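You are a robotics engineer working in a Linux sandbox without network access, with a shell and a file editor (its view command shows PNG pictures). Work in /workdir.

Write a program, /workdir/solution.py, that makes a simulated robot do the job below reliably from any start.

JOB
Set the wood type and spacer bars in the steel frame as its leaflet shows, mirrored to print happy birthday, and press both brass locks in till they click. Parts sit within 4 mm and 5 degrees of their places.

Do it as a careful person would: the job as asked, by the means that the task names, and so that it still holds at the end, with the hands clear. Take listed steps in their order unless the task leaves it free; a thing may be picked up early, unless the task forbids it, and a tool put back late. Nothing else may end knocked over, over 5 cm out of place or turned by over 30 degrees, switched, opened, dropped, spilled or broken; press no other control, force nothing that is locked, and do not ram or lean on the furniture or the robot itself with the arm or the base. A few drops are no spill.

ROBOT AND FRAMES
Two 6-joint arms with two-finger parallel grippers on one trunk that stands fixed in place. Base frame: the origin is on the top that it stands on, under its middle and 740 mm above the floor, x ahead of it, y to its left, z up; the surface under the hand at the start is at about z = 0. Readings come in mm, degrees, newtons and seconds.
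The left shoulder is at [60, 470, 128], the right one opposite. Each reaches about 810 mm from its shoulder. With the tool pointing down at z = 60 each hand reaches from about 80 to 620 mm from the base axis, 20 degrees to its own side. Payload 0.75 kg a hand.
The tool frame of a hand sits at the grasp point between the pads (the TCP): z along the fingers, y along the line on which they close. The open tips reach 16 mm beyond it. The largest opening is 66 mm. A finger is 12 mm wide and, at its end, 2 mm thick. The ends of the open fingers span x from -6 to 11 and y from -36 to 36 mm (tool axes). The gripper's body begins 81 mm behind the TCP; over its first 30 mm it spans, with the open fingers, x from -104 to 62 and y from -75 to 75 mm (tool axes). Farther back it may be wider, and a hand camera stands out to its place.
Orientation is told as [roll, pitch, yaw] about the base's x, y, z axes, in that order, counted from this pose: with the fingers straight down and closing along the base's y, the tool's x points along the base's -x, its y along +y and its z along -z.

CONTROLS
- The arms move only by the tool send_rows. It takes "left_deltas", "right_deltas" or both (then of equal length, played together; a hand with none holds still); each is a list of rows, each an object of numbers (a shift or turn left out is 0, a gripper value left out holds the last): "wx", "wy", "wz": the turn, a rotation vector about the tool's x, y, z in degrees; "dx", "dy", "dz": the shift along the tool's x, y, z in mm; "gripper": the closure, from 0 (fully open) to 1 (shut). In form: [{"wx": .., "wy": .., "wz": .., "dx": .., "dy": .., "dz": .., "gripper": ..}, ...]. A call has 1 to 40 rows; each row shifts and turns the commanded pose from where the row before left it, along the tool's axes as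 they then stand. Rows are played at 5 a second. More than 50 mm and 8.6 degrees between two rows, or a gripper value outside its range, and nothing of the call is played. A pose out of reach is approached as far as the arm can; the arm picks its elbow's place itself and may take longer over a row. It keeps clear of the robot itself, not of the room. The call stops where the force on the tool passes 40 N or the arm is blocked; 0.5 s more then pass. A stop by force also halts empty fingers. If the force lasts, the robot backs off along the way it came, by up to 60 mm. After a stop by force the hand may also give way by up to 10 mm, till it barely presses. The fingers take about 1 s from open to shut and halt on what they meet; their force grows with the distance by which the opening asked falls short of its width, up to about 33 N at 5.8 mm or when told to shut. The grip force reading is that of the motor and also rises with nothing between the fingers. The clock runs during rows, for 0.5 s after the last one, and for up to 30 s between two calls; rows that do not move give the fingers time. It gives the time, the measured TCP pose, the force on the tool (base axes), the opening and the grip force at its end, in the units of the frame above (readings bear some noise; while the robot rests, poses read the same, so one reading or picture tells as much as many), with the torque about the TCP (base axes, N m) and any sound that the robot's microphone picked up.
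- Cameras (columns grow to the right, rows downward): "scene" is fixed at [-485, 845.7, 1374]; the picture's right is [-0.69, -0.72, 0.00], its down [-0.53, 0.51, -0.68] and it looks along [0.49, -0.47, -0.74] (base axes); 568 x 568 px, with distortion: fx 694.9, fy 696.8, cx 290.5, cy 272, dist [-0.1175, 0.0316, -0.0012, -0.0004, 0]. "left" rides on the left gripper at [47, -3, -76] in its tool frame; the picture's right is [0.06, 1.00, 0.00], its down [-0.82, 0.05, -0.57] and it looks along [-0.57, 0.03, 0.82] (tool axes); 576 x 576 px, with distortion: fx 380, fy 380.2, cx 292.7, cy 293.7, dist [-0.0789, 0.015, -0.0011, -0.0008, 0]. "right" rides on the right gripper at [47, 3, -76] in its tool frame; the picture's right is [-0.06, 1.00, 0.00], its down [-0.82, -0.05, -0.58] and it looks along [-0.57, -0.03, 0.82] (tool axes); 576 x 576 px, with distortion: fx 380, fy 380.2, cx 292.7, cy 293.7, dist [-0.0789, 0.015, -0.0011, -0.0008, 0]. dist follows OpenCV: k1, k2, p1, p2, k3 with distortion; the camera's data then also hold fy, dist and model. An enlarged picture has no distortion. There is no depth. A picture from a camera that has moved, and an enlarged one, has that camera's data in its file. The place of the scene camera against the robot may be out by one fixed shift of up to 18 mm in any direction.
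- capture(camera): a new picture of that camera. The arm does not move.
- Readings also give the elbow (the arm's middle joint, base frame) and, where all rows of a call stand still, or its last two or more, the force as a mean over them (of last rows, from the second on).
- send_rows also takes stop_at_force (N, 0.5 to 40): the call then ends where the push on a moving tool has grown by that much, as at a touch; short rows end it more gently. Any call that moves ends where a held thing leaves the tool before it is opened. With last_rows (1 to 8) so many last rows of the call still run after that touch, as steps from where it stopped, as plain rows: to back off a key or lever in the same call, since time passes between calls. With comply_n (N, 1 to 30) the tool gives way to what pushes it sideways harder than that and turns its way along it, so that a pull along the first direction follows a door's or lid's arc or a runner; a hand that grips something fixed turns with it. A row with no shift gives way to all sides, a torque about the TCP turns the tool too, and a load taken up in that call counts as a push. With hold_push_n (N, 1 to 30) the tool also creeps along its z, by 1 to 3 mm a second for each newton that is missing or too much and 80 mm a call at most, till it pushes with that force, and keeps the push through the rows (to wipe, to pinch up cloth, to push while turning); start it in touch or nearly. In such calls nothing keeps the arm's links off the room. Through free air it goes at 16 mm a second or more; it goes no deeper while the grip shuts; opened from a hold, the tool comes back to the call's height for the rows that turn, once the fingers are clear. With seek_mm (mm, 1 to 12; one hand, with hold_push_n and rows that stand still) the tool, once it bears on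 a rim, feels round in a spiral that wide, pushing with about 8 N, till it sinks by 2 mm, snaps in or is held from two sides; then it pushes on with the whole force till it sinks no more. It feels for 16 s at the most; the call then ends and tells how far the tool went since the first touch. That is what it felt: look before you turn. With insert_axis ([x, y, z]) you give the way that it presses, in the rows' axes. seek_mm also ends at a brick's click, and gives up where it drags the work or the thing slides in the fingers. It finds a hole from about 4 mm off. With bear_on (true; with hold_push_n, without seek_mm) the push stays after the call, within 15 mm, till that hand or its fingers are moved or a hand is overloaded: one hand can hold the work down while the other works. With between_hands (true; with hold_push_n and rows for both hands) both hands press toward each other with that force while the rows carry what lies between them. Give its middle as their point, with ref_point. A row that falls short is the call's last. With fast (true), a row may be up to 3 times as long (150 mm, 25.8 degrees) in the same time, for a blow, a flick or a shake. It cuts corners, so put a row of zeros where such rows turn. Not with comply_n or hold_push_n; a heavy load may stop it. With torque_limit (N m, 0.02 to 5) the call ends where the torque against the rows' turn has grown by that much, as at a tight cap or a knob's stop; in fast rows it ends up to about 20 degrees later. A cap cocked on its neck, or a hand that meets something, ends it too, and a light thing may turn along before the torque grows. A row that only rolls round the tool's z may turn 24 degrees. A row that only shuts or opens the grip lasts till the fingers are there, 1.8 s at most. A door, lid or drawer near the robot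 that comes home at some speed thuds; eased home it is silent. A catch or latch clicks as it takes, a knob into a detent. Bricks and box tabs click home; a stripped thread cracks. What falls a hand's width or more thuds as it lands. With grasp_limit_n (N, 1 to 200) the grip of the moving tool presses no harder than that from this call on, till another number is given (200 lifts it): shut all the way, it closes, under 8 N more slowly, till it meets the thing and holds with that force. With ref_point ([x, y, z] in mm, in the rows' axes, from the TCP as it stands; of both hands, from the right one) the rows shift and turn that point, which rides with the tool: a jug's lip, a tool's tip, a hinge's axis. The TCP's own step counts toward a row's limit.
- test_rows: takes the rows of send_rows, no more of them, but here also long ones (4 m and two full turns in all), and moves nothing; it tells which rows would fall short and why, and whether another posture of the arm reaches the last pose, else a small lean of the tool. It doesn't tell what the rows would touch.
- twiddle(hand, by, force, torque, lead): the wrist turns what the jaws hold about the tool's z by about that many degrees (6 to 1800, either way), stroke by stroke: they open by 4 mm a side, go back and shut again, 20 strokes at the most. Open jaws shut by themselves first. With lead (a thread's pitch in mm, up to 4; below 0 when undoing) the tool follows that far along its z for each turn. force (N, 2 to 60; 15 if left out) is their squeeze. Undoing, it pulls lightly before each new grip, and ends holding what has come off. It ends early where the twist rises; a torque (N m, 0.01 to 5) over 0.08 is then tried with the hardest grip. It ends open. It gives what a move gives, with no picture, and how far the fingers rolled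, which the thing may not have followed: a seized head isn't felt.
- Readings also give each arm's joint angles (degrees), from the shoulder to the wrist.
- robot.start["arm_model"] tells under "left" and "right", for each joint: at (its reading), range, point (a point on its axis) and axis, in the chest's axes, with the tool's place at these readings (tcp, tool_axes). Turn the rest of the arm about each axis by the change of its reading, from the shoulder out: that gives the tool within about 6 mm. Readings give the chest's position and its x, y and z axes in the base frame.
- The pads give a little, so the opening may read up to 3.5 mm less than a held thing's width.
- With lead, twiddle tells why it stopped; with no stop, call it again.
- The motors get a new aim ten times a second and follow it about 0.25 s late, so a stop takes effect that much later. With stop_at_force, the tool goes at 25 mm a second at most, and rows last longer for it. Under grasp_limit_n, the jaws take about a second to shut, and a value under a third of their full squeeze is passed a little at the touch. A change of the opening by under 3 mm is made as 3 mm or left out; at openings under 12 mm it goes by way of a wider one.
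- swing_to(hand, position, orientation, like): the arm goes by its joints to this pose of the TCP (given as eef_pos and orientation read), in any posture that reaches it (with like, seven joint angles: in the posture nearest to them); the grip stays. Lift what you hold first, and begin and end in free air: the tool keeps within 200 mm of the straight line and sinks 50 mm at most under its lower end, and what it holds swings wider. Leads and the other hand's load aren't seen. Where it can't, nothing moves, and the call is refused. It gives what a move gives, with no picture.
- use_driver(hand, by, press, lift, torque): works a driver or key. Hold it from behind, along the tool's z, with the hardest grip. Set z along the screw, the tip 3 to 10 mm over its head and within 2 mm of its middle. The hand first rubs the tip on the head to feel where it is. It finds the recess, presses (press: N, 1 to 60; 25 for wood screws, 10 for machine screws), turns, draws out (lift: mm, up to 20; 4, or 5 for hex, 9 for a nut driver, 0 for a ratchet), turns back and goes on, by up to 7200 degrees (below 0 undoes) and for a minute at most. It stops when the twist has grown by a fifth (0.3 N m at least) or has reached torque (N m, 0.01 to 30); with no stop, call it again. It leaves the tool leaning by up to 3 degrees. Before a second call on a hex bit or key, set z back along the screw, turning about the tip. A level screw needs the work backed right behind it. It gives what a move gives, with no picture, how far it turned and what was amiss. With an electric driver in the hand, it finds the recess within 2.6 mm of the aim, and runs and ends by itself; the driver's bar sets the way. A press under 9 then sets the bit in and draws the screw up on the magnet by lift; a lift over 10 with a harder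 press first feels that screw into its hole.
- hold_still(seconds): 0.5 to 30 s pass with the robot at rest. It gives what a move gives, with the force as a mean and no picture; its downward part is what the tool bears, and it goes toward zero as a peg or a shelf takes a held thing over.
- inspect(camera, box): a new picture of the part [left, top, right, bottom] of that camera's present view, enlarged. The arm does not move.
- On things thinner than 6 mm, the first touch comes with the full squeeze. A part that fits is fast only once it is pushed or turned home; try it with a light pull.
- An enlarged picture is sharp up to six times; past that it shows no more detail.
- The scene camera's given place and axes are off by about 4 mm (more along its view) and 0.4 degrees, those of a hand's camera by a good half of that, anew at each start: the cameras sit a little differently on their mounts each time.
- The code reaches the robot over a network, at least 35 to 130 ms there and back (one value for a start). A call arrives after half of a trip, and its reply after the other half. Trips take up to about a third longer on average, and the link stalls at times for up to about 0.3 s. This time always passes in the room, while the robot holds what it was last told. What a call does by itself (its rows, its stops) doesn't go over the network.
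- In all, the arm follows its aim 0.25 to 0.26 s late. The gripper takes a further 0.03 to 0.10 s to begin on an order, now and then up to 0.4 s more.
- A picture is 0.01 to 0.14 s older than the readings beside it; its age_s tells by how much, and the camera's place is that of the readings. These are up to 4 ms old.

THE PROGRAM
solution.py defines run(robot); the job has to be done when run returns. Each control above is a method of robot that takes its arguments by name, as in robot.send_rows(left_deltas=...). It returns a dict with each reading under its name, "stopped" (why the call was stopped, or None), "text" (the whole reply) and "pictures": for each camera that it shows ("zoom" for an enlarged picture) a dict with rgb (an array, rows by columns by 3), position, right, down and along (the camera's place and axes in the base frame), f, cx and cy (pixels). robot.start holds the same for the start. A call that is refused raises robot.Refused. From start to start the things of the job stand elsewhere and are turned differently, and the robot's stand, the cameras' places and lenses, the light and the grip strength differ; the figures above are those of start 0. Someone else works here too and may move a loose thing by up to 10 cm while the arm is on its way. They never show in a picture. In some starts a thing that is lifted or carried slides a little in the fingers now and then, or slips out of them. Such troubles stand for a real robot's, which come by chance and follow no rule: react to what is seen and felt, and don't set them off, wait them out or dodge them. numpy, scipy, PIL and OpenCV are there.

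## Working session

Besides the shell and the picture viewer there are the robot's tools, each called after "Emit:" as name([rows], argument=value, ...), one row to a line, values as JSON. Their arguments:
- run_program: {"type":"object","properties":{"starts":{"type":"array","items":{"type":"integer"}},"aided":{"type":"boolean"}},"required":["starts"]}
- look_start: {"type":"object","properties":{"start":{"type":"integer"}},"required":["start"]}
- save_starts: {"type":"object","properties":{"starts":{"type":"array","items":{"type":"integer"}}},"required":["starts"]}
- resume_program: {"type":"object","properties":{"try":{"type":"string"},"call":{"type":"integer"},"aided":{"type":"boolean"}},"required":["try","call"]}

Start 0 reads:
t: 0.0
left_eef_pos: [341.7, 87.2, 219.9]
left_orientation: [1.0, 0.7, -0.3]
left_wrist_force: [-0.2, 0.9, -0.2]
left_torque: [0.01, 0.01, -0.04]
left_opening: 66.0
left_grip_force: 0.1
left_joint angles: [53.6, 25.6, 0.0, 55.5, 0.0, 100.2, 53.3]
left_elbow: [169.0, 323.1, 373.0]
right_eef_pos: [293.5, -197.1, 273.9]
right_orientation: [-0.7, 0.8, 0.2]
right_wrist_force: [0.3, -0.1, 0.9]
right_torque: [0.02, 0.0, 0.0]
right_opening: 66.0
right_grip_force: 0.1
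right_joint angles: [49.4, 1.4, 0.0, 79.6, 0.1, 100.1, 49.1]
right_elbow: [103.0, -418.9, 426.9]
chest position: [-0.1, -0.1, 128.1]
chest axes: [[1.0, 0.0, 0.0], [0.0, 1.0, 0.0], [0.0, 0.0, 1.0]]
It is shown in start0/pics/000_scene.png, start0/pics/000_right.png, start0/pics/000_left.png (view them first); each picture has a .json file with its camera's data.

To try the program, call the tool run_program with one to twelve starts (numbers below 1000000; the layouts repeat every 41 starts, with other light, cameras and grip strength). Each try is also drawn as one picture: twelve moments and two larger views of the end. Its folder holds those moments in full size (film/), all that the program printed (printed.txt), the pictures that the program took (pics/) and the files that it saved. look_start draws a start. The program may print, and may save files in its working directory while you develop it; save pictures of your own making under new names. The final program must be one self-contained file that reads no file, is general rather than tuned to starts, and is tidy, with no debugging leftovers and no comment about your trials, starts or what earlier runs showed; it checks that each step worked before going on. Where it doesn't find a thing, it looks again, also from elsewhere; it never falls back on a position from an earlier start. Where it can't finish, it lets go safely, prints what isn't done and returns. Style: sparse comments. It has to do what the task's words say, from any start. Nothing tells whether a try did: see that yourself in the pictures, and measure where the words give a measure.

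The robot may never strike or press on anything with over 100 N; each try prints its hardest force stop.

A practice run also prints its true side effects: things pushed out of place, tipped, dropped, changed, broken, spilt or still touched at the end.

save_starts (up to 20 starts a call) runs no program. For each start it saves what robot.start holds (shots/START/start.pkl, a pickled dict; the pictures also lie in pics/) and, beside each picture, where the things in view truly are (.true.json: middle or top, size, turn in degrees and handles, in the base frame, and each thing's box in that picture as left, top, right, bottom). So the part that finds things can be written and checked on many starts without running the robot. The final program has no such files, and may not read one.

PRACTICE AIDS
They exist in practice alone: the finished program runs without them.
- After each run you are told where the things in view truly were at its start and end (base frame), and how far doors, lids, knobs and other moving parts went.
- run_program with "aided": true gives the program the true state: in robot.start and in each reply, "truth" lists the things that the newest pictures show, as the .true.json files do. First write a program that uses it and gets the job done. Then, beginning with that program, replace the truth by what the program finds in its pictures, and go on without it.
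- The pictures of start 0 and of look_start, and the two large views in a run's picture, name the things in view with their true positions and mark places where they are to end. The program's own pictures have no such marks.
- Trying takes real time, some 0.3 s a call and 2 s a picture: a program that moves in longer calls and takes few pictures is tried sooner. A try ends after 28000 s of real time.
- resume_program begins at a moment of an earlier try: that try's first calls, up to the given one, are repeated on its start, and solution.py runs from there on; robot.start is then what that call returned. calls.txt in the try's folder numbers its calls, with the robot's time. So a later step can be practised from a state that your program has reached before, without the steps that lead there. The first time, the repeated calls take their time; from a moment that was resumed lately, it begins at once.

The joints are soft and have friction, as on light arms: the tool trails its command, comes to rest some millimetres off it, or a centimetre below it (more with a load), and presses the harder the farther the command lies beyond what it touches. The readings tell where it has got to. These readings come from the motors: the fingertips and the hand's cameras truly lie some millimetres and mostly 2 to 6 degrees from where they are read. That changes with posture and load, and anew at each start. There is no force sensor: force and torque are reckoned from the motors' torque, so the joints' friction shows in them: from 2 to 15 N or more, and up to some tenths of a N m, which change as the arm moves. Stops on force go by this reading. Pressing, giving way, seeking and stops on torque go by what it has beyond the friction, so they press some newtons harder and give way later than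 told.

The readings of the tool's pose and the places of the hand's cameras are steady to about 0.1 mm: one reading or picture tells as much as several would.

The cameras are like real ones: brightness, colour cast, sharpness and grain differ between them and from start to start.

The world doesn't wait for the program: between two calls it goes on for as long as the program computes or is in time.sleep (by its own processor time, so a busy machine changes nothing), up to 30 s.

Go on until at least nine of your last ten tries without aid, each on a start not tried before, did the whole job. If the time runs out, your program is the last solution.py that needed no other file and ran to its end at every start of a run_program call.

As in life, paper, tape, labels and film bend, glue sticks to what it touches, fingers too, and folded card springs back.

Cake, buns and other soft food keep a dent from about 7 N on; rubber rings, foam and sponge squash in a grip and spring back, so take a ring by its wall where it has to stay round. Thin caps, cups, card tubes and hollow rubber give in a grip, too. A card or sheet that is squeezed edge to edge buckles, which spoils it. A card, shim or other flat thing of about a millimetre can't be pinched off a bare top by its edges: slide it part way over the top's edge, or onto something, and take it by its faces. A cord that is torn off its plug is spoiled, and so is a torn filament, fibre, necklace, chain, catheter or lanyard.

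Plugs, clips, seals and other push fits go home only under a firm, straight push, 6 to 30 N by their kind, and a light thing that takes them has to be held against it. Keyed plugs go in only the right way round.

```bash
cd /workdir; ls -laR . | head -50; cat start0/pics/*.json; nproc; free -g; python3 -V; pip list 2>/dev/null
```

```text
.:
total 16
drwxr-xr-x  4 agent agent 4096 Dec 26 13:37 .
drwxr-xr-x 22 root  root  4096 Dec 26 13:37 ..
drwxr-xr-x  2 agent agent 4096 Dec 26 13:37 pics
drwxr-xr-x  3 agent agent 4096 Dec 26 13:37 start0

./pics:
total 8
drwxr-xr-x 2 agent agent 4096 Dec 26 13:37 .
drwxr-xr-x 4 agent agent 4096 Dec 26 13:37 ..

./start0:
total 12
drwxr-xr-x 3 agent agent 4096 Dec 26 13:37 .
drwxr-xr-x 4 agent agent 4096 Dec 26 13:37 ..
drwxr-xr-x 2 agent agent 4096 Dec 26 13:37 pics

./start0/pics:
total 1352
drwxr-xr-x 2 agent agent   4096 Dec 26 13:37 .
drwxr-xr-x 3 agent agent   4096 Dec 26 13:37 ..
-rw-r--r-- 1 agent agent    272 Jan  1  1970 000_left.json
-rw-r--r-- 1 agent agent 377020 Jan  1  1970 000_left.png
-rw-r--r-- 1 agent agent    276 Jan  1  1970 000_right.json
-rw-r--r-- 1 agent agent 420961 Jan  1  1970 000_right.png
-rw-r--r-- 1 agent agent    278 Jan  1  1970 000_scene.json
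-rw-r--r-- 1 agent agent 559276 Jan  1  1970 000_scene.png
{"position": [293.5, 83.3, 295.0], "right": [-0.0535, 0.9984, 0.019], "down": [0.8238, 0.0334, 0.5659], "along": [0.5643, 0.0459, -0.8242], "f": 380.0, "cx": 292.7, "cy": 293.7, "fy": 380.2, "dist": [-0.0789, 0.015, -0.0011, -0.0008, 0], "model": "radial", "age_s": 0.032}{"position": [248.1, -192.7, 350.3], "right": [0.0568, 0.9983, -0.0132], "down": [0.824, -0.0394, 0.5652], "along": [0.5637, -0.0429, -0.8248], "f": 380.0, "cx": 292.7, "cy": 293.7, "fy": 380.2, "dist": [-0.0789, 0.015, -0.0011, -0.0008, 0], "model": "radial", "age_s": 0.041}{"position": [-485.0, 845.7, 1374.0], "right": [-0.6912, -0.7227, 0.0], "down": [-0.5313, 0.5082, -0.6778], "along": [0.4899, -0.4685, -0.7352], "f": 694.9, "cx": 290.5, "cy": 272.0, "fy": 696.8, "dist": [-0.1175, 0.0316, -0.0012, -0.0004, 0], "model": "radial", "age_s": 0.023}2
               total        used        free      shared  buff/cache   available
Mem:               3           0           3           0           0           3
Swap:              0           0           0
Python 3.13.15
```

View /workdir/start0/pics/000_scene.png

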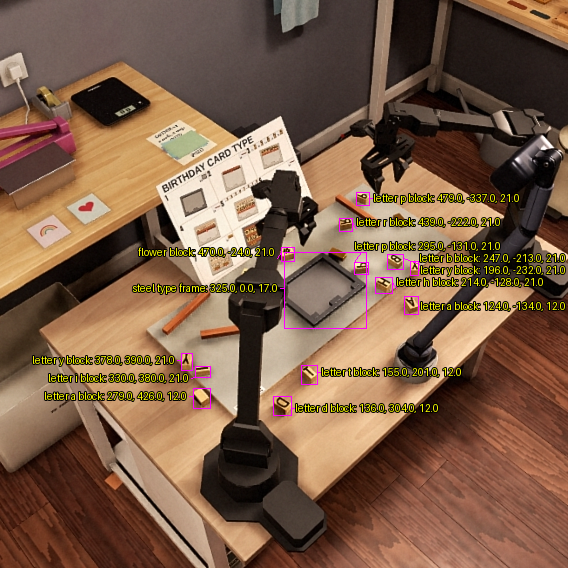

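View /workdir/start0/pics/000_right.png

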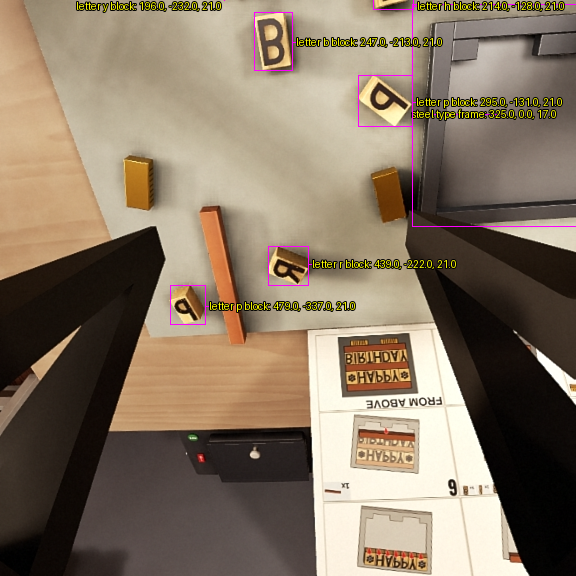

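View /workdir/start0/pics/000_left.png

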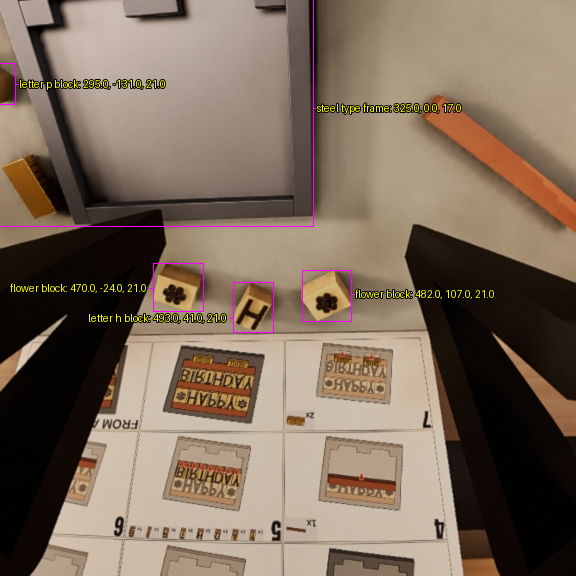

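Emit:
save_starts(starts=[0,1,2,3,4,5,6,7,8,9,10,11,12,13,14,15,16,17,18,19])

```text
shots/0: start.pkl, pics/000_scene.true.json, pics/000_right.true.json, pics/000_left.true.json
shots/1: start.pkl, pics/000_scene.true.json, pics/000_right.true.json, pics/000_left.true.json
shots/2: start.pkl, pics/000_scene.true.json, pics/000_right.true.json, pics/000_left.true.json
shots/3: start.pkl, pics/000_scene.true.json, pics/000_right.true.json, pics/000_left.true.json
shots/4: start.pkl, pics/000_scene.true.json, pics/000_right.true.json, pics/000_left.true.json
shots/5: start.pkl, pics/000_scene.true.json, pics/000_right.true.json, pics/000_left.true.json
shots/6: start.pkl, pics/000_scene.true.json, pics/000_right.true.json, pics/000_left.true.json
shots/7: start.pkl, pics/000_scene.true.json, pics/000_right.true.json, pics/000_left.true.json
shots/8: start.pkl, pics/000_scene.true.json, pics/000_right.true.json, pics/000_left.true.json
shots/9: start.pkl, pics/000_scene.true.json, pics/000_right.true.json, pics/000_left.true.json
shots/10: start.pkl, pics/000_scene.true.json, pics/000_right.true.json, pics/000_left.true.json
shots/11: start.pkl, pics/000_scene.true.json, pics/000_right.true.json, pics/000_left.true.json
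shots/12: start.pkl, pics/000_scene.true.json, pics/000_right.true.json, pics/000_left.true.json
shots/13: start.pkl, pics/000_scene.true.json, pics/000_right.true.json, pics/000_left.true.json
shots/14: start.pkl, pics/000_scene.true.json, pics/000_right.true.json, pics/000_left.true.json
shots/15: start.pkl, pics/000_scene.true.json, pics/000_right.true.json, pics/000_left.true.json
shots/16: start.pkl, pics/000_scene.true.json, pics/000_right.true.json, pics/000_left.true.json
shots/17: start.pkl, pics/000_scene.true.json, pics/000_right.true.json, pics/000_left.true.json
shots/18: start.pkl, pics/000_scene.true.json, pics/000_right.true.json, pics/000_left.true.json
shots/19: start.pkl, pics/000_scene.true.json, pics/000_right.true.json, pics/000_left.true.json
```

Emit:
look_start(start=1)

```text
t: 0.0
left_eef_pos: [344.3, 77.3, 219.3]
left_orientation: [1.0, 0.8, -0.3]
left_wrist_force: [-0.1, 0.5, -0.2]
left_torque: [0.03, -0.03, 0.0]
left_opening: 66.0
left_grip_force: 0.0
left_joint angles: [54.1, 28.2, 0.0, 51.2, 0.1, 101.9, 53.7]
left_elbow: [174.0, 312.9, 364.1]
right_eef_pos: [289.8, -202.9, 280.9]
right_orientation: [-0.8, 0.7, 0.2]
right_wrist_force: [0.3, 0.1, -0.7]
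right_torque: [0.03, 0.0, 0.01]
right_opening: 66.0
right_grip_force: 0.1
right_joint angles: [49.2, 0.2, 0.0, 79.6, 0.1, 101.3, 49.0]
right_elbow: [100.0, -424.0, 427.9]
chest position: [0.1, -0.1, 128.0]
chest axes: [[1.0, 0.0, 0.0], [0.0, 1.0, 0.0], [0.0, 0.0, 1.0]]
pictures: runs/002_start1/pics/000_scene.png, runs/002_start1/pics/000_right.png, runs/002_start1/pics/000_left.png
```

View /workdir/runs/002_start1/pics/000_scene.png

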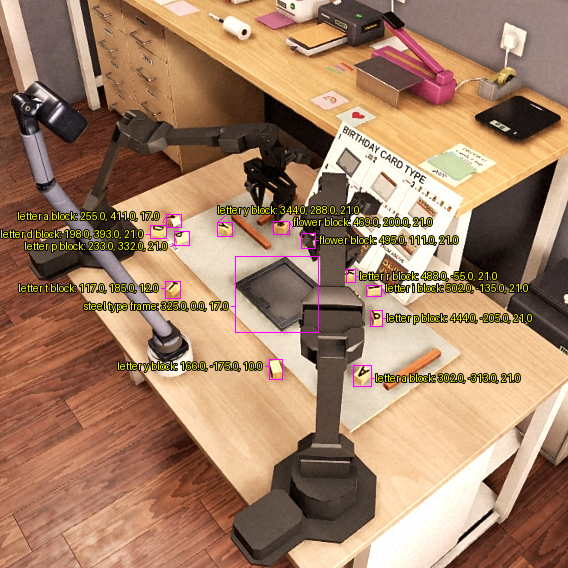

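Emit:
save_starts(starts=[20,21,22,23,24,25,26,27,28,29,30,31,32,33,34,35,36,37,38,39])

```text
shots/20: start.pkl, pics/000_scene.true.json, pics/000_right.true.json, pics/000_left.true.json
shots/21: start.pkl, pics/000_scene.true.json, pics/000_right.true.json, pics/000_left.true.json
shots/22: start.pkl, pics/000_scene.true.json, pics/000_right.true.json, pics/000_left.true.json
shots/23: start.pkl, pics/000_scene.true.json, pics/000_right.true.json, pics/000_left.true.json
shots/24: start.pkl, pics/000_scene.true.json, pics/000_right.true.json, pics/000_left.true.json
shots/25: start.pkl, pics/000_scene.true.json, pics/000_right.true.json, pics/000_left.true.json
shots/26: start.pkl, pics/000_scene.true.json, pics/000_right.true.json, pics/000_left.true.json
shots/27: start.pkl, pics/000_scene.true.json, pics/000_right.true.json, pics/000_left.true.json
shots/28: start.pkl, pics/000_scene.true.json, pics/000_right.true.json, pics/000_left.true.json
shots/29: start.pkl, pics/000_scene.true.json, pics/000_right.true.json, pics/000_left.true.json
shots/30: start.pkl, pics/000_scene.true.json, pics/000_right.true.json, pics/000_left.true.json
shots/31: start.pkl, pics/000_scene.true.json, pics/000_right.true.json, pics/000_left.true.json
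shots/32: start.pkl, pics/000_scene.true.json, pics/000_right.true.json, pics/000_left.true.json
shots/33: start.pkl, pics/000_scene.true.json, pics/000_right.true.json, pics/000_left.true.json
shots/34: start.pkl, pics/000_scene.true.json, pics/000_right.true.json, pics/000_left.true.json
shots/35: start.pkl, pics/000_scene.true.json, pics/000_right.true.json, pics/000_left.true.json
shots/36: start.pkl, pics/000_scene.true.json, pics/000_right.true.json, pics/000_left.true.json
shots/37: start.pkl, pics/000_scene.true.json, pics/000_right.true.json, pics/000_left.true.json
shots/38: start.pkl, pics/000_scene.true.json, pics/000_right.true.json, pics/000_left.true.json
shots/39: start.pkl, pics/000_scene.true.json, pics/000_right.true.json, pics/000_left.true.json
```

```bash
cd /workdir; python3 -c "
import json,pickle
for s in range(20):
    t=json.load(open(f'shots/{s}/pics/000_scene.true.json'))['things']
    d=pickle.load(open(f'shots/{s}/start.pkl','rb'))
    print(s, d['pictures']['scene']['position'], d['pictures']['scene']['f'], d['pictures']['left']['f'],d['pictures']['right']['f'], len(t), d['chest position'], d['arm_model']['left']['point'][0])
    for x in t:
        if x['tilt']!=0 or 'frame' in x['name']: print('    ',x)
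"
```

```text
0 [-485.   845.7 1374. ] 694.9 380.0 380.0 16 [-0.1, -0.1, 128.1] [60.0, 470.0, -48.0]
     {'name': 'steel type frame', 'centre': [325.0, 0.0, 17.0], 'size': [192.0, 161.0, 15.0], 'yaw': -90.0, 'tilt': 0, 'foot_top_z': [9.0, 24.0], 'box': [284, 252, 366, 328]}
     {'name': 'letter a block', 'centre': [279.0, 426.0, 12.0], 'size': [24.0, 34.0, 23.0], 'yaw': -93.0, 'tilt': 90, 'foot_top_z': [0.0, 24.0], 'box': [193, 388, 210, 408]}
1 [-409.  -972.8 1234.3] 694.9 380.0 380.0 16 [0.1, -0.1, 128.0] [60.0, 470.0, -48.0]
     {'name': 'steel type frame', 'centre': [325.0, 0.0, 17.0], 'size': [192.0, 161.0, 15.0], 'yaw': -90.0, 'tilt': 0, 'foot_top_z': [9.0, 24.0], 'box': [235, 256, 318, 332]}
     {'name': 'letter a block', 'centre': [255.0, 411.0, 17.0], 'size': [24.0, 34.0, 23.0], 'yaw': -177.0, 'tilt': 23, 'foot_top_z': [0.0, 35.0], 'box': [166, 214, 181, 227]}
     {'name': 'letter y block', 'centre': [166.0, -175.0, 10.0], 'size': [20.0, 34.0, 23.0], 'yaw': 174.0, 'tilt': 90, 'foot_top_z': [0.0, 21.0], 'box': [269, 359, 282, 379]}
2 [-179.6  666.8 1144.5] 694.9 380.0 380.0 16 [0.0, -0.1, 128.0] [60.0, 470.0, -48.0]
     {'name': 'steel type frame', 'centre': [325.0, 50.0, 17.0], 'size': [192.0, 161.0, 15.0], 'yaw': -90.0, 'tilt': 0, 'foot_top_z': [9.0, 24.0], 'box': [264, 224, 340, 329]}
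     {'name': 'letter h block', 'centre': [159.0, -131.0, 11.0], 'size': [22.0, 34.0, 23.0], 'yaw': -161.0, 'tilt': 90, 'foot_top_z': [0.0, 23.0], 'box': [391, 248, 406, 269]}
3 [-122.9  797.1 1046.1] 694.9 380.0 380.0 16 [-0.1, 0.1, 128.0] [60.0, 470.0, -48.0]
     {'name': 'steel type frame', 'centre': [325.0, 50.0, 17.0], 'size': [192.0, 161.0, 15.0], 'yaw': -90.0, 'tilt': 0, 'foot_top_z': [9.0, 24.0], 'box': [241, 242, 363, 311]}
     {'name': 'letter b block', 'centre': [165.0, -179.0, 11.0], 'size': [21.0, 34.0, 23.0], 'yaw': -33.0, 'tilt': 90, 'foot_top_z': [0.0, 21.0], 'box': [416, 235, 437, 254]}
     {'name': 'letter t block', 'centre': [183.0, 363.0, 18.0], 'size': [19.0, 34.0, 23.0], 'yaw': -53.0, 'tilt': 23, 'foot_top_z': [-1.0, 36.0], 'box': [266, 436, 290, 452]}
4 [ 112.4 -526.2  911.9] 541.2 380.0 380.0 16 [0.0, 0.0, 127.9] [60.0, 470.0, -48.0]
     {'name': 'steel type frame', 'centre': [325.0, 0.0, 17.0], 'size': [192.0, 161.0, 15.0], 'yaw': -90.0, 'tilt': 0, 'foot_top_z': [9.0, 24.0], 'box': [211, 216, 307, 326]}
5 [-117.1  603.2 1177.8] 694.9 380.0 380.0 16 [-0.0, 0.1, 128.0] [60.0, 470.0, -48.0]
     {'name': 'steel type frame', 'centre': [325.0, -50.0, 17.0], 'size': [192.0, 161.0, 15.0], 'yaw': -90.0, 'tilt': 0, 'foot_top_z': [9.0, 24.0], 'box': [267, 227, 366, 332]}
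     {'name': 'flower block', 'centre': [392.0, 375.0, 14.0], 'size': [28.0, 34.0, 23.0], 'yaw': 80.0, 'tilt': 90, 'foot_top_z': [0.0, 28.0], 'box': [127, 400, 150, 426]}
6 [-404.6 -745.8  941.1] 694.9 380.0 380.0 16 [0.1, 0.1, 127.9] [60.0, 470.0, -48.0]
     {'name': 'steel type frame', 'centre': [325.0, 0.0, 17.0], 'size': [192.0, 161.0, 15.0], 'yaw': -90.0, 'tilt': 0, 'foot_top_z': [9.0, 24.0], 'box': [230, 268, 353, 355]}
7 [-284.   803.4 1489.3] 694.9 380.0 380.0 16 [0.0, -0.1, 128.0] [60.0, 470.0, -48.0]
     {'name': 'steel type frame', 'centre': [325.0, 0.0, 17.0], 'size': [192.0, 161.0, 15.0], 'yaw': -90.0, 'tilt': 0, 'foot_top_z': [9.0, 24.0], 'box': [248, 233, 343, 318]}
8 [ -36.4  691.3 1141. ] 694.9 380.0 380.0 16 [-0.0, 0.1, 128.0] [60.0, 470.0, -48.0]
     {'name': 'steel type frame', 'centre': [325.0, 0.0, 17.0], 'size': [192.0, 161.0, 15.0], 'yaw': -90.0, 'tilt': 0, 'foot_top_z': [9.0, 24.0], 'box': [232, 267, 350, 353]}
9 [-164.7  854.2  928.5] 694.9 380.0 380.0 16 [-0.1, -0.1, 128.0] [60.0, 470.0, -48.0]
     {'name': 'steel type frame', 'centre': [325.0, 0.0, 17.0], 'size': [192.0, 161.0, 15.0], 'yaw': -90.0, 'tilt': 0, 'foot_top_z': [9.0, 24.0], 'box': [227, 271, 349, 350]}
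     {'name': 'letter h block', 'centre': [558.0, -254.0, 11.0], 'size': [22.0, 34.0, 23.0], 'yaw': 14.0, 'tilt': 90, 'foot_top_z': [0.0, 23.0]}
10 [-287.8  767.6 1527. ] 694.9 380.0 380.0 16 [0.0, -0.1, 128.0] [60.0, 470.0, -48.0]
     {'name': 'steel type frame', 'centre': [325.0, 0.0, 17.0], 'size': [192.0, 161.0, 15.0], 'yaw': -90.0, 'tilt': 0, 'foot_top_z': [9.0, 24.0], 'box': [283, 254, 359, 338]}
     {'name': 'letter h block', 'centre': [179.0, -141.0, 17.0], 'size': [22.0, 34.0, 23.0], 'yaw': 86.0, 'tilt': 21, 'foot_top_z': [0.0, 34.0], 'box': [381, 283, 399, 301]}
     {'name': 'letter b block', 'centre': [181.0, -87.0, 17.0], 'size': [21.0, 34.0, 23.0], 'yaw': 109.0, 'tilt': 21, 'foot_top_z': [0.0, 35.0], 'box': [368, 296, 385, 311]}
11 [-215.5 -556.7  683.4] 646.4 380.0 380.0 16 [0.1, 0.1, 128.1] [60.0, 470.0, -48.0]
     {'name': 'steel type frame', 'centre': [275.0, 0.0, 17.0], 'size': [192.0, 161.0, 15.0], 'yaw': -90.0, 'tilt': 0, 'foot_top_z': [9.0, 24.0], 'box': [222, 231, 380, 345]}
     {'name': 'flower block', 'centre': [276.0, 411.0, 17.0], 'size': [28.0, 34.0, 23.0], 'yaw': -178.0, 'tilt': 22, 'foot_top_z': [0.0, 34.0], 'box': [147, 167, 171, 183]}
     {'name': 'letter d block', 'centre': [130.0, 194.0, 17.0], 'size': [22.0, 34.0, 23.0], 'yaw': -80.0, 'tilt': 20, 'foot_top_z': [0.0, 34.0], 'box': [139, 248, 167, 276]}
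12 [-295.7  640.8 1079.3] 633.7 380.0 380.0 16 [0.0, 0.2, 128.0] [60.0, 470.0, -48.0]
     {'name': 'steel type frame', 'centre': [325.0, 0.0, 17.0], 'size': [192.0, 161.0, 15.0], 'yaw': -90.0, 'tilt': 0, 'foot_top_z': [9.0, 24.0], 'box': [242, 260, 357, 352]}
     {'name': 'letter h block', 'centre': [179.0, -245.0, 17.0], 'size': [22.0, 34.0, 23.0], 'yaw': 133.0, 'tilt': 19, 'foot_top_z': [0.0, 34.0], 'box': [412, 273, 430, 288]}
     {'name': 'letter p block', 'centre': [292.0, 410.0, 17.0], 'size': [20.0, 34.0, 23.0], 'yaw': -2.0, 'tilt': 25, 'foot_top_z': [0.0, 35.0], 'box': [147, 420, 170, 443]}
     {'name': 'letter b block', 'centre': [181.0, -153.0, 17.0], 'size': [21.0, 34.0, 23.0], 'yaw': 110.0, 'tilt': 21, 'foot_top_z': [0.0, 35.0], 'box': [385, 292, 405, 311]}
13 [-179.3 -128.5 1348.1] 668.0 380.0 380.0 16 [-0.0, -0.1, 128.2] [60.0, 470.0, -48.0]
     {'name': 'steel type frame', 'centre': [325.0, -50.0, 17.0], 'size': [192.0, 161.0, 15.0], 'yaw': -90.0, 'tilt': 0, 'foot_top_z': [9.0, 24.0], 'box': [240, 258, 341, 337]}
     {'name': 'letter t block', 'centre': [186.0, 359.0, 17.0], 'size': [19.0, 34.0, 23.0], 'yaw': -144.0, 'tilt': 23, 'foot_top_z': [0.0, 34.0], 'box': [80, 319, 100, 335]}
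     {'name': 'letter a block', 'centre': [199.0, -458.0, 18.0], 'size': [24.0, 34.0, 23.0], 'yaw': -24.0, 'tilt': 23, 'foot_top_z': [-1.0, 37.0], 'box': [468, 369, 490, 390]}
14 [ 43.1 533.3 863.6] 556.8 380.0 380.0 16 [-0.1, -0.0, 128.3] [60.0, 470.0, -48.0]
     {'name': 'steel type frame', 'centre': [325.0, 0.0, 17.0], 'size': [192.0, 161.0, 15.0], 'yaw': -90.0, 'tilt': 0, 'foot_top_z': [9.0, 24.0], 'box': [218, 200, 340, 293]}
     {'name': 'letter h block', 'centre': [182.0, -250.0, 18.0], 'size': [22.0, 34.0, 23.0], 'yaw': -83.0, 'tilt': 23, 'foot_top_z': [0.0, 36.0], 'box': [386, 172, 408, 192]}
     {'name': 'letter p block', 'centre': [253.0, 412.0, 17.0], 'size': [20.0, 34.0, 23.0], 'yaw': -179.0, 'tilt': 22, 'foot_top_z': [0.0, 34.0], 'box': [192, 455, 217, 483]}
15 [-283.2  964.7 1360.9] 694.9 380.0 380.0 16 [0.0, 0.1, 128.0] [60.0, 470.0, -48.0]
     {'name': 'steel type frame', 'centre': [325.0, 0.0, 17.0], 'size': [192.0, 161.0, 15.0], 'yaw': -90.0, 'tilt': 0, 'foot_top_z': [9.0, 24.0], 'box': [299, 269, 360, 348]}
16 [ 40.  479.7 868.2] 533.3 380.0 380.0 16 [-0.0, 0.1, 128.1] [60.0, 470.0, -48.0]
     {'name': 'steel type frame', 'centre': [325.0, -50.0, 17.0], 'size': [192.0, 161.0, 15.0], 'yaw': -90.0, 'tilt': 0, 'foot_top_z': [9.0, 24.0], 'box': [217, 252, 335, 327]}
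17 [-351.7  903.9 1449.5] 694.9 380.0 380.0 16 [0.1, 0.1, 128.3] [60.0, 470.0, -48.0]
     {'name': 'steel type frame', 'centre': [325.0, 0.0, 17.0], 'size': [192.0, 161.0, 15.0], 'yaw': -90.0, 'tilt': 0, 'foot_top_z': [9.0, 24.0], 'box': [248, 239, 334, 317]}
18 [-446.2 -736.1  858. ] 694.9 380.0 380.0 16 [0.1, -0.1, 127.8] [60.0, 470.0, -48.0]
     {'name': 'steel type frame', 'centre': [325.0, 0.0, 17.0], 'size': [192.0, 161.0, 15.0], 'yaw': -90.0, 'tilt': 0, 'foot_top_z': [9.0, 24.0], 'box': [209, 254, 339, 339]}
     {'name': 'letter a block', 'centre': [183.0, 355.0, 18.0], 'size': [24.0, 34.0, 23.0], 'yaw': 96.0, 'tilt': 24, 'foot_top_z': [0.0, 36.0], 'box': [94, 244, 115, 265]}
19 [-603.8 -925.7 1273.6] 694.9 380.0 380.0 16 [-0.0, -0.2, 128.0] [60.0, 470.0, -48.0]
     {'name': 'steel type frame', 'centre': [325.0, -50.0, 17.0], 'size': [192.0, 161.0, 15.0], 'yaw': -90.0, 'tilt': 0, 'foot_top_z': [9.0, 24.0], 'box': [230, 256, 325, 328]}
     {'name': 'letter a block', 'centre': [164.0, 305.0, 12.0], 'size': [24.0, 34.0, 23.0], 'yaw': -14.0, 'tilt': 90, 'foot_top_z': [0.0, 24.0], 'box': [136, 255, 148, 270]}
     {'name': 'letter b block', 'centre': [166.0, -194.0, 11.0], 'size': [21.0, 34.0, 23.0], 'yaw': -103.0, 'tilt': 90, 'foot_top_z': [0.0, 21.0], 'box': [271, 349, 287, 364]}
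```

Emit:
save_starts(starts=[40,41,42])

```text
shots/40: start.pkl, pics/000_scene.true.json, pics/000_right.true.json, pics/000_left.true.json
shots/41: start.pkl, pics/000_scene.true.json, pics/000_right.true.json, pics/000_left.true.json
shots/42: start.pkl, pics/000_scene.true.json, pics/000_right.true.json, pics/000_left.true.json
```

```bash
cd /workdir; mkdir -p w; cat > w/stats.py <<'E'
import json,pickle,numpy as np
import cv2
img=np.full((800,1300,3),255,np.uint8)
n90=0;nt=0
for s in range(41):
    t=json.load(open(f'shots/{s}/pics/000_scene.true.json'))['things']
    fr=t[0]
    o=[f"{x['name'].split()[-2]}:{x['centre']} y{x['yaw']} t{x['tilt']}" for x in t if x['tilt']!=0]
    if s>=20: print(s,fr['centre'],fr['yaw'],o)
    n90+=any(x['tilt']>60 for x in t); nt+=any(0<x['tilt']<60 for x in t)
    for x in t[1:]:
        c=x['centre']
        col=(0,0,255) if x['tilt']>60 else (255,0,0) if x['tilt']>0 else (0,160,0) if c[2]>18 else (0,0,0)
        cv2.circle(img,(int(650-c[1]),int(700-c[0])),3,col,-1)
print(n90,nt)
for y in range(-600,601,100): cv2.putText(img,str(y),(650-y-10,790),0,.4,(0,0,0))
for x in range(0,701,100): cv2.putText(img,str(x),(5,700-x),0,.4,(0,0,0))
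cv2.imwrite('w/a.png',img)
E
python3 w/stats.py
```

```text
20 [325.0, 50.0, 17.0] -90.0 ['a:[230.0, 459.0, 18.0] y-56.0 t24']
21 [325.0, 0.0, 17.0] -90.0 []
22 [325.0, 50.0, 17.0] -90.0 ['flower:[541.0, 337.0, 18.0] y113.0 t21', 'b:[249.0, -363.0, 17.0] y177.0 t20', 'r:[540.0, -259.0, 18.0] y-95.0 t28']
23 [325.0, 0.0, 17.0] -90.0 ['p:[169.0, 252.0, 10.0] y-62.0 t90', 'h:[313.0, -413.0, 17.0] y-142.0 t19']
24 [325.0, 0.0, 17.0] -90.0 ['a:[182.0, 213.0, 18.0] y-138.0 t21']
25 [325.0, 0.0, 17.0] -90.0 ['b:[185.0, -186.0, 19.0] y131.0 t28']
26 [325.0, 0.0, 17.0] -90.0 ['y:[161.0, -254.0, 10.0] y-151.0 t90']
27 [325.0, 0.0, 17.0] -90.0 ['h:[167.0, -228.0, 11.0] y-11.0 t90']
28 [325.0, 0.0, 17.0] -90.0 ['y:[218.0, -432.0, 10.0] y4.0 t90', 'r:[543.0, -273.0, 17.0] y-67.0 t21', 'd:[262.0, 409.0, 18.0] y-178.0 t27']
29 [325.0, 0.0, 17.0] -90.0 ['p:[185.0, 215.0, 18.0] y-123.0 t26', 'b:[172.0, -209.0, 11.0] y1.0 t90', 'a:[248.0, -422.0, 12.0] y99.0 t90']
30 [325.0, 0.0, 17.0] -90.0 ['p:[178.0, 337.0, 16.0] y90.0 t20', 'y:[165.0, -200.0, 10.0] y-27.0 t90', 'b:[172.0, -158.0, 11.0] y180.0 t90', 't:[280.0, 409.0, 18.0] y-22.0 t23']
31 [325.0, 0.0, 17.0] -90.0 ['p:[286.0, 414.0, 17.0] y-161.0 t18', 'y:[308.0, -407.0, 19.0] y-164.0 t27']
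32 [325.0, 0.0, 17.0] -90.0 ['y:[206.0, -432.0, 10.0] y-48.0 t90']
33 [325.0, 0.0, 17.0] -90.0 ['p:[183.0, 424.0, 10.0] y91.0 t90', 'b:[176.0, -137.0, 16.0] y62.0 t20', 'r:[559.0, -274.0, 11.0] y-157.0 t90']
34 [325.0, 0.0, 17.0] -90.0 []
35 [325.0, 0.0, 17.0] -90.0 ['h:[180.0, -188.0, 17.0] y69.0 t19']
36 [325.0, 0.0, 17.0] -90.0 ['y:[402.0, 410.0, 18.0] y137.0 t22']
37 [275.0, 0.0, 17.0] -90.0 ['y:[132.0, -158.0, 17.0] y-94.0 t24', 'd:[132.0, 186.0, 17.0] y90.0 t25']
38 [325.0, -50.0, 17.0] -90.0 ['d:[274.0, 372.0, 11.0] y-78.0 t90', 'y:[545.0, 225.0, 17.0] y57.0 t18']
39 [325.0, 0.0, 17.0] -90.0 ['a:[299.0, -421.0, 12.0] y134.0 t90']
40 [325.0, -50.0, 17.0] -90.0 ['h:[160.0, -136.0, 11.0] y-9.0 t90']
18 22
```

View /workdir/w/a.png

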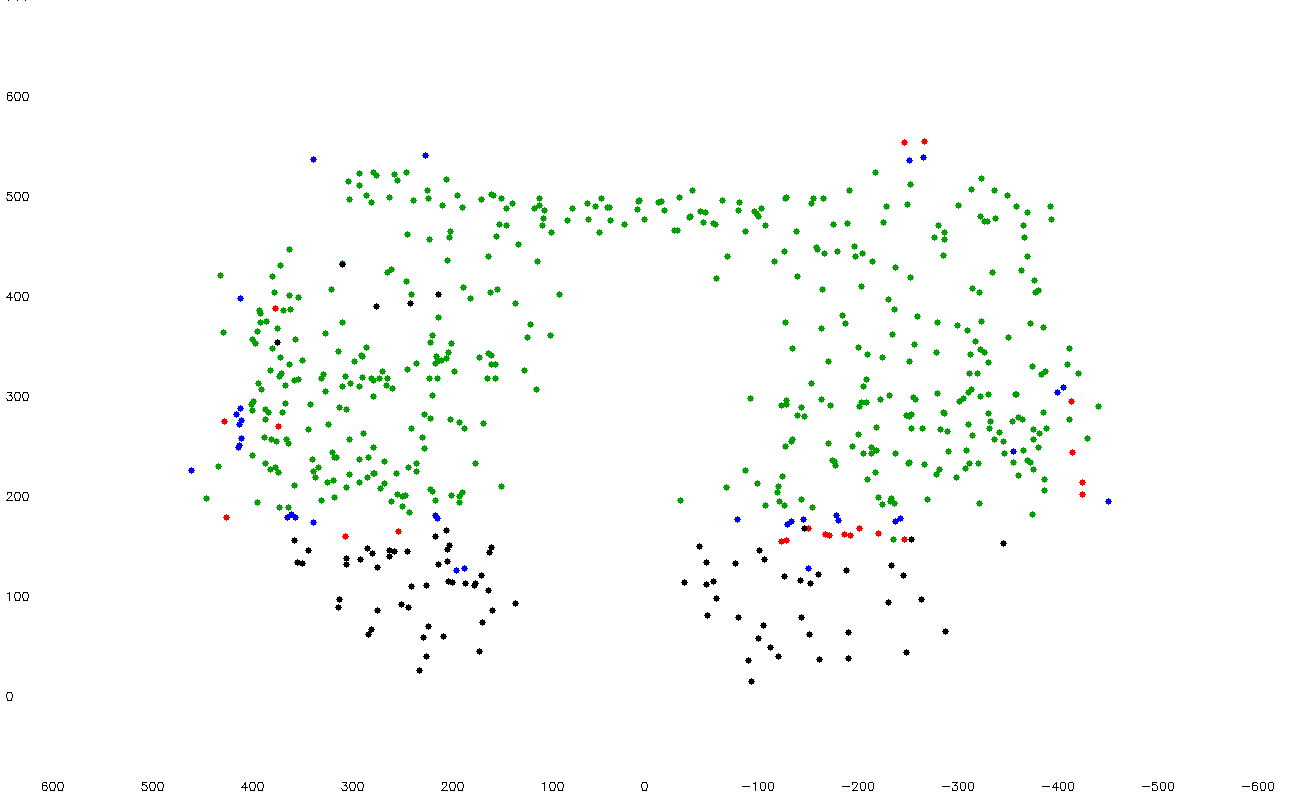

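```bash
cd /workdir; cat > solution.py <<'E'
import numpy as np, cv2
from scipy.spatial.transform import Rotation as Rot
R0=np.diag([-1.,1,-1])
def rot(o): return Rot.from_euler('xyz',o,degrees=True).as_matrix()@R0
def run(robot):
    st=robot.start
    def go(h,p,R,r,g=None):
        p0=np.array(r[h+'_eef_pos']);Ra=rot(r[h+'_orientation'])
        rv=Rot.from_matrix(Ra.T@R).as_rotvec(degrees=True)
        n=int(max(np.linalg.norm(p-p0)/30,np.linalg.norm(rv)/6))+1
        rows=[]
        for i in range(n):
            Ri=Ra@Rot.from_rotvec(rv*i/n,degrees=True).as_matrix()
            d=Ri.T@(p-p0)/n
            rows.append(dict(dx=d[0],dy=d[1],dz=d[2],wx=rv[0]/n,wy=rv[1]/n,wz=rv[2]/n))
        r=robot.send_rows(**{h+'_deltas':rows})
        print(p,r['text'],list(r['pictures']))
        return r
    r=go('left',np.array([380,0,230.]),rot([0,-25,0]),st)
    robot.capture(camera='left')
    for b in ([100,200,330,430],[250,200,480,430],[100,340,330,570],[250,340,480,570]):
        z=robot.inspect(camera='left',box=b)
        print(z['text'],{k:(v if k!='rgb' else v.shape) for k,v in z['pictures']['zoom'].items()})
    r=go('left',np.array([290,0,130.]),rot([0,30,0]),r)
    robot.capture(camera='left')
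    r=go('left',np.array([300,0,90.]),rot([0,0,0]),r)
    robot.capture(camera='left')
    robot.inspect(camera='scene',box=[130,180,430,430])
E
```

```text
(no output)
```

Emit:
run_program(starts=[0])

```text
start 0: the program ran to its end; ended at 7 s after 11 calls; force stops 0; side effects: none; picture: runs/005_start0/film.png
truly, at the start (base frame, mm): steel type frame middle [325.0, 0.0, 17.0], turned -90.0 degrees; flower block middle [470.0, -24.0, 21.0], turned 157.0 degrees; letter h block middle [214.0, -128.0, 21.0], turned -82.0 degrees; letter a block middle [279.0, 426.0, 12.0], turned -93.0 degrees; letter p block middle [479.0, -337.0, 21.0], turned 104.0 degrees; letter p block middle [295.0, -131.0, 21.0], turned 142.0 degrees; letter y block middle [196.0, -232.0, 21.0], turned 42.0 degrees; flower block middle [482.0, 107.0, 21.0], turned -151.0 degrees; letter b block middle [247.0, -213.0, 21.0], turned -87.0 degrees; letter i block middle [330.0, 380.0, 21.0], turned -34.0 degrees; letter r block middle [439.0, -222.0, 21.0], turned 151.0 degrees; letter t block middle [155.0, 201.0, 12.0], turned -92.0 degrees; letter h block middle [493.0, 41.0, 21.0], turned 61.0 degrees; letter d block middle [136.0, 304.0, 12.0], turned -80.0 degrees; letter a block middle [124.0, -134.0, 12.0], turned 67.0 degrees; letter y block middle [378.0, 390.0, 21.0], turned 46.0 degrees
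truly, at the end (base frame, mm): steel type frame middle [325.0, 0.0, 17.0], turned -90.0 degrees; flower block middle [470.0, -24.0, 21.0], turned 157.0 degrees; letter h block middle [214.0, -128.0, 21.0], turned -82.0 degrees; letter a block middle [279.0, 426.0, 12.0], turned -93.0 degrees; letter p block middle [479.0, -337.0, 21.0], turned 104.0 degrees; letter p block middle [295.0, -131.0, 21.0], turned 142.0 degrees; letter y block middle [196.0, -232.0, 21.0], turned 42.0 degrees; flower block middle [482.0, 107.0, 21.0], turned -151.0 degrees; letter b block middle [247.0, -213.0, 21.0], turned -87.0 degrees; letter i block middle [330.0, 380.0, 21.0], turned -34.0 degrees; letter r block middle [439.0, -222.0, 21.0], turned 151.0 degrees; letter t block middle [155.0, 201.0, 12.0], turned -92.0 degrees; letter h block middle [493.0, 41.0, 21.0], turned 61.0 degrees; letter d block middle [136.0, 304.0, 12.0], turned -80.0 degrees; letter a block middle [124.0, -134.0, 12.0], turned 67.0 degrees; letter y block middle [378.0, 390.0, 21.0], turned 46.0 degrees
: array([ 0.8649,  0.0357, -0.5007]), 'f': 926.1, 'cx': 483.7, 'cy': 233.3, 'age_s': 0.034, 'rgb': (576, 576, 3)}
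2.44 times; it has an f, cx and cy of its own {'position': array([303.4,  -0. , 280. ]), 'right': array([-0.054 ,  0.9983, -0.0221]), 'down': array([0.4987, 0.0461, 0.8656]), 'along': array([ 0.8651,  0.0357, -0.5004]), 'f': 925.4, 'cx': 105.1, 'cy': 233.3, 'age_s': 0.028, 'rgb': (576, 576, 3)}
2.33 times; it has an f, cx and cy of its own {'position': array([303.4,  -0. , 280. ]), 'right': array([-0.054 ,  0.9983, -0.0222]), 'down': array([0.4986, 0.0462, 0.8656]), 'along': array([ 0.8651,  0.0357, -0.5003]), 'f': 884.4, 'cx': 480.3, 'cy': -108.0, 'age_s': 0.041, 'rgb': (576, 576, 3)}
2.32 times; it has an f, cx and cy of its own {'position': array([303.4,  -0. , 280. ]), 'right': array([-0.054 ,  0.9983, -0.0222]), 'down': array([0.4985, 0.0462, 0.8656]), 'along': array([ 0.8652,  0.0357, -0.5003]), 'f': 883.1, 'cx': 107.6, 'cy': -107.9, 'age_s': 0.045, 'rgb': (576, 576, 3)}
[290.   0. 130.] t: 4.8
left_eef_pos: [291.8, -5.2, 117.2]
left_orientation: [1.2, 29.9, 0.4]
left_wrist_force: [3.4, -3.8, -0.1]
left_torque: [0.04, 0.0, 0.01]
left_opening: 66.0
left_grip_force: 0.1
left_joint angles: [55.3, 59.2, 0.0, 19.3, 26.9, 117.7, 64.6]
left_elbow: [224.2, 233.0, 231.0]
right_eef_pos: [293.2, -197.5, 274.1]
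right_orientation: [-0.8, 0.8, 0.2]
right_wrist_force: [-0.8, -0.4, -1.7]
right_torque: [0.06, -0.03, 0.01]
right_opening: 66.0
right_grip_force: 0.1
right_joint angles: [49.4, 1.4, 0.0, 79.5, 0.1, 100.3, 49.1]
right_elbow: [104.0, -419.0, 426.0]
left joints allow a turn about the tool's z of: [240.0, -110.0]
chest position: [-0.1, -0.1, 128.1]
chest axes: [[1.0, 0.0, 0.0], [0.0, 1.0, 0.0], [0.0, 0.0, 1.0]] []
[300.   0.  90.] t: 6.5
left_eef_pos: [301.3, 0.2, 92.3]
left_orientation: [-0.4, 0.5, -0.1]
left_wrist_force: [2.3, -4.5, 0.8]
left_torque: [0.06, 0.02, -0.01]
left_opening: 66.0
left_grip_force: 0.0
left_joint angles: [62.6, 37.6, 0.0, 59.5, 0.7, 82.8, 62.4]
left_elbow: [166.0, 266.0, 329.2]
right_eef_pos: [293.2, -197.4, 274.2]
right_orientation: [-0.8, 0.8, 0.2]
right_wrist_force: [-1.5, -0.4, -0.1]
right_torque: [0.03, -0.01, 0.01]
right_opening: 66.0
right_grip_force: 0.0
right_joint angles: [49.4, 1.4, 0.0, 79.5, 0.1, 100.3, 49.1]
right_elbow: [104.0, -419.0, 426.0]
left joints allow a turn about the tool's z of: [230.0, -110.0]
chest position: [-0.1, -0.1, 128.1]
chest axes: [[1.0, 0.0, 0.0], [0.0, 1.0, 0.0], [0.0, 0.0, 1.0]] []
```

```bash
cd /workdir; ls runs/005_start0 runs/005_start0/pics; cat runs/005_start0/calls.txt | cut -c1-200; cat > w/mont.py <<'E'
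import sys,cv2,numpy as np
# mont.py out cols size files...
out,cols,size=sys.argv[1],int(sys.argv[2]),int(sys.argv[3])
ims=[]
for f in sys.argv[4:]:
    im=cv2.imread(f); s=size/max(im.shape[:2]); im=cv2.resize(im,None,fx=s,fy=s,interpolation=cv2.INTER_AREA if s<1 else cv2.INTER_CUBIC)
    c=np.zeros((size,size,3),np.uint8); c[:im.shape[0],:im.shape[1]]=im[:size,:size]
    cv2.putText(c,f.split('/')[-1][:-4],(3,14),0,.45,(0,255,255),1)
    ims.append(c)
while len(ims)%cols: ims.append(np.zeros_like(ims[0]))
cv2.imwrite(out,np.vstack([np.hstack(ims[i:i+cols]) for i in range(0,len(ims),cols)]))
E
python3 - <<'E'
import cv2,glob,numpy as np
fs=sorted(glob.glob('/workdir/runs/005_start0/pics/*zoom*.png'))
print(fs)
ims=[cv2.imread(f)[::-1,::-1] for f in fs[:4]]
cv2.imwrite('/workdir/w/a.png',np.vstack([np.hstack([ims[3],ims[2]]),np.hstack([ims[1],ims[0]])]))
E
```

```text
runs/005_start0:
calls.txt
film
film.png
pics
printed.txt
solution.py

runs/005_start0/pics:
000_left.json
000_left.png
000_right.json
000_right.png
000_scene.json
000_scene.png
002_left.json
002_left.png
003_zoom.json
003_zoom.png
004_zoom.json
004_zoom.png
005_zoom.json
005_zoom.png
006_zoom.json
006_zoom.png
008_left.json
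008_left.png
011_left.json
011_left.png
012_zoom.json
012_zoom.png
1 1.6 s send_rows
2 1.6 s capture
3 1.7 s inspect
4 1.8 s inspect
5 1.9 s inspect
6 1.9 s inspect
7 4.8 s send_rows
8 4.9 s capture
9 6.5 s send_rows
10 6.5 s capture
11 6.6 s inspect
['/workdir/runs/005_start0/pics/003_zoom.png', '/workdir/runs/005_start0/pics/004_zoom.png', '/workdir/runs/005_start0/pics/005_zoom.png', '/workdir/runs/005_start0/pics/006_zoom.png', '/workdir/runs/005_start0/pics/012_zoom.png']
```

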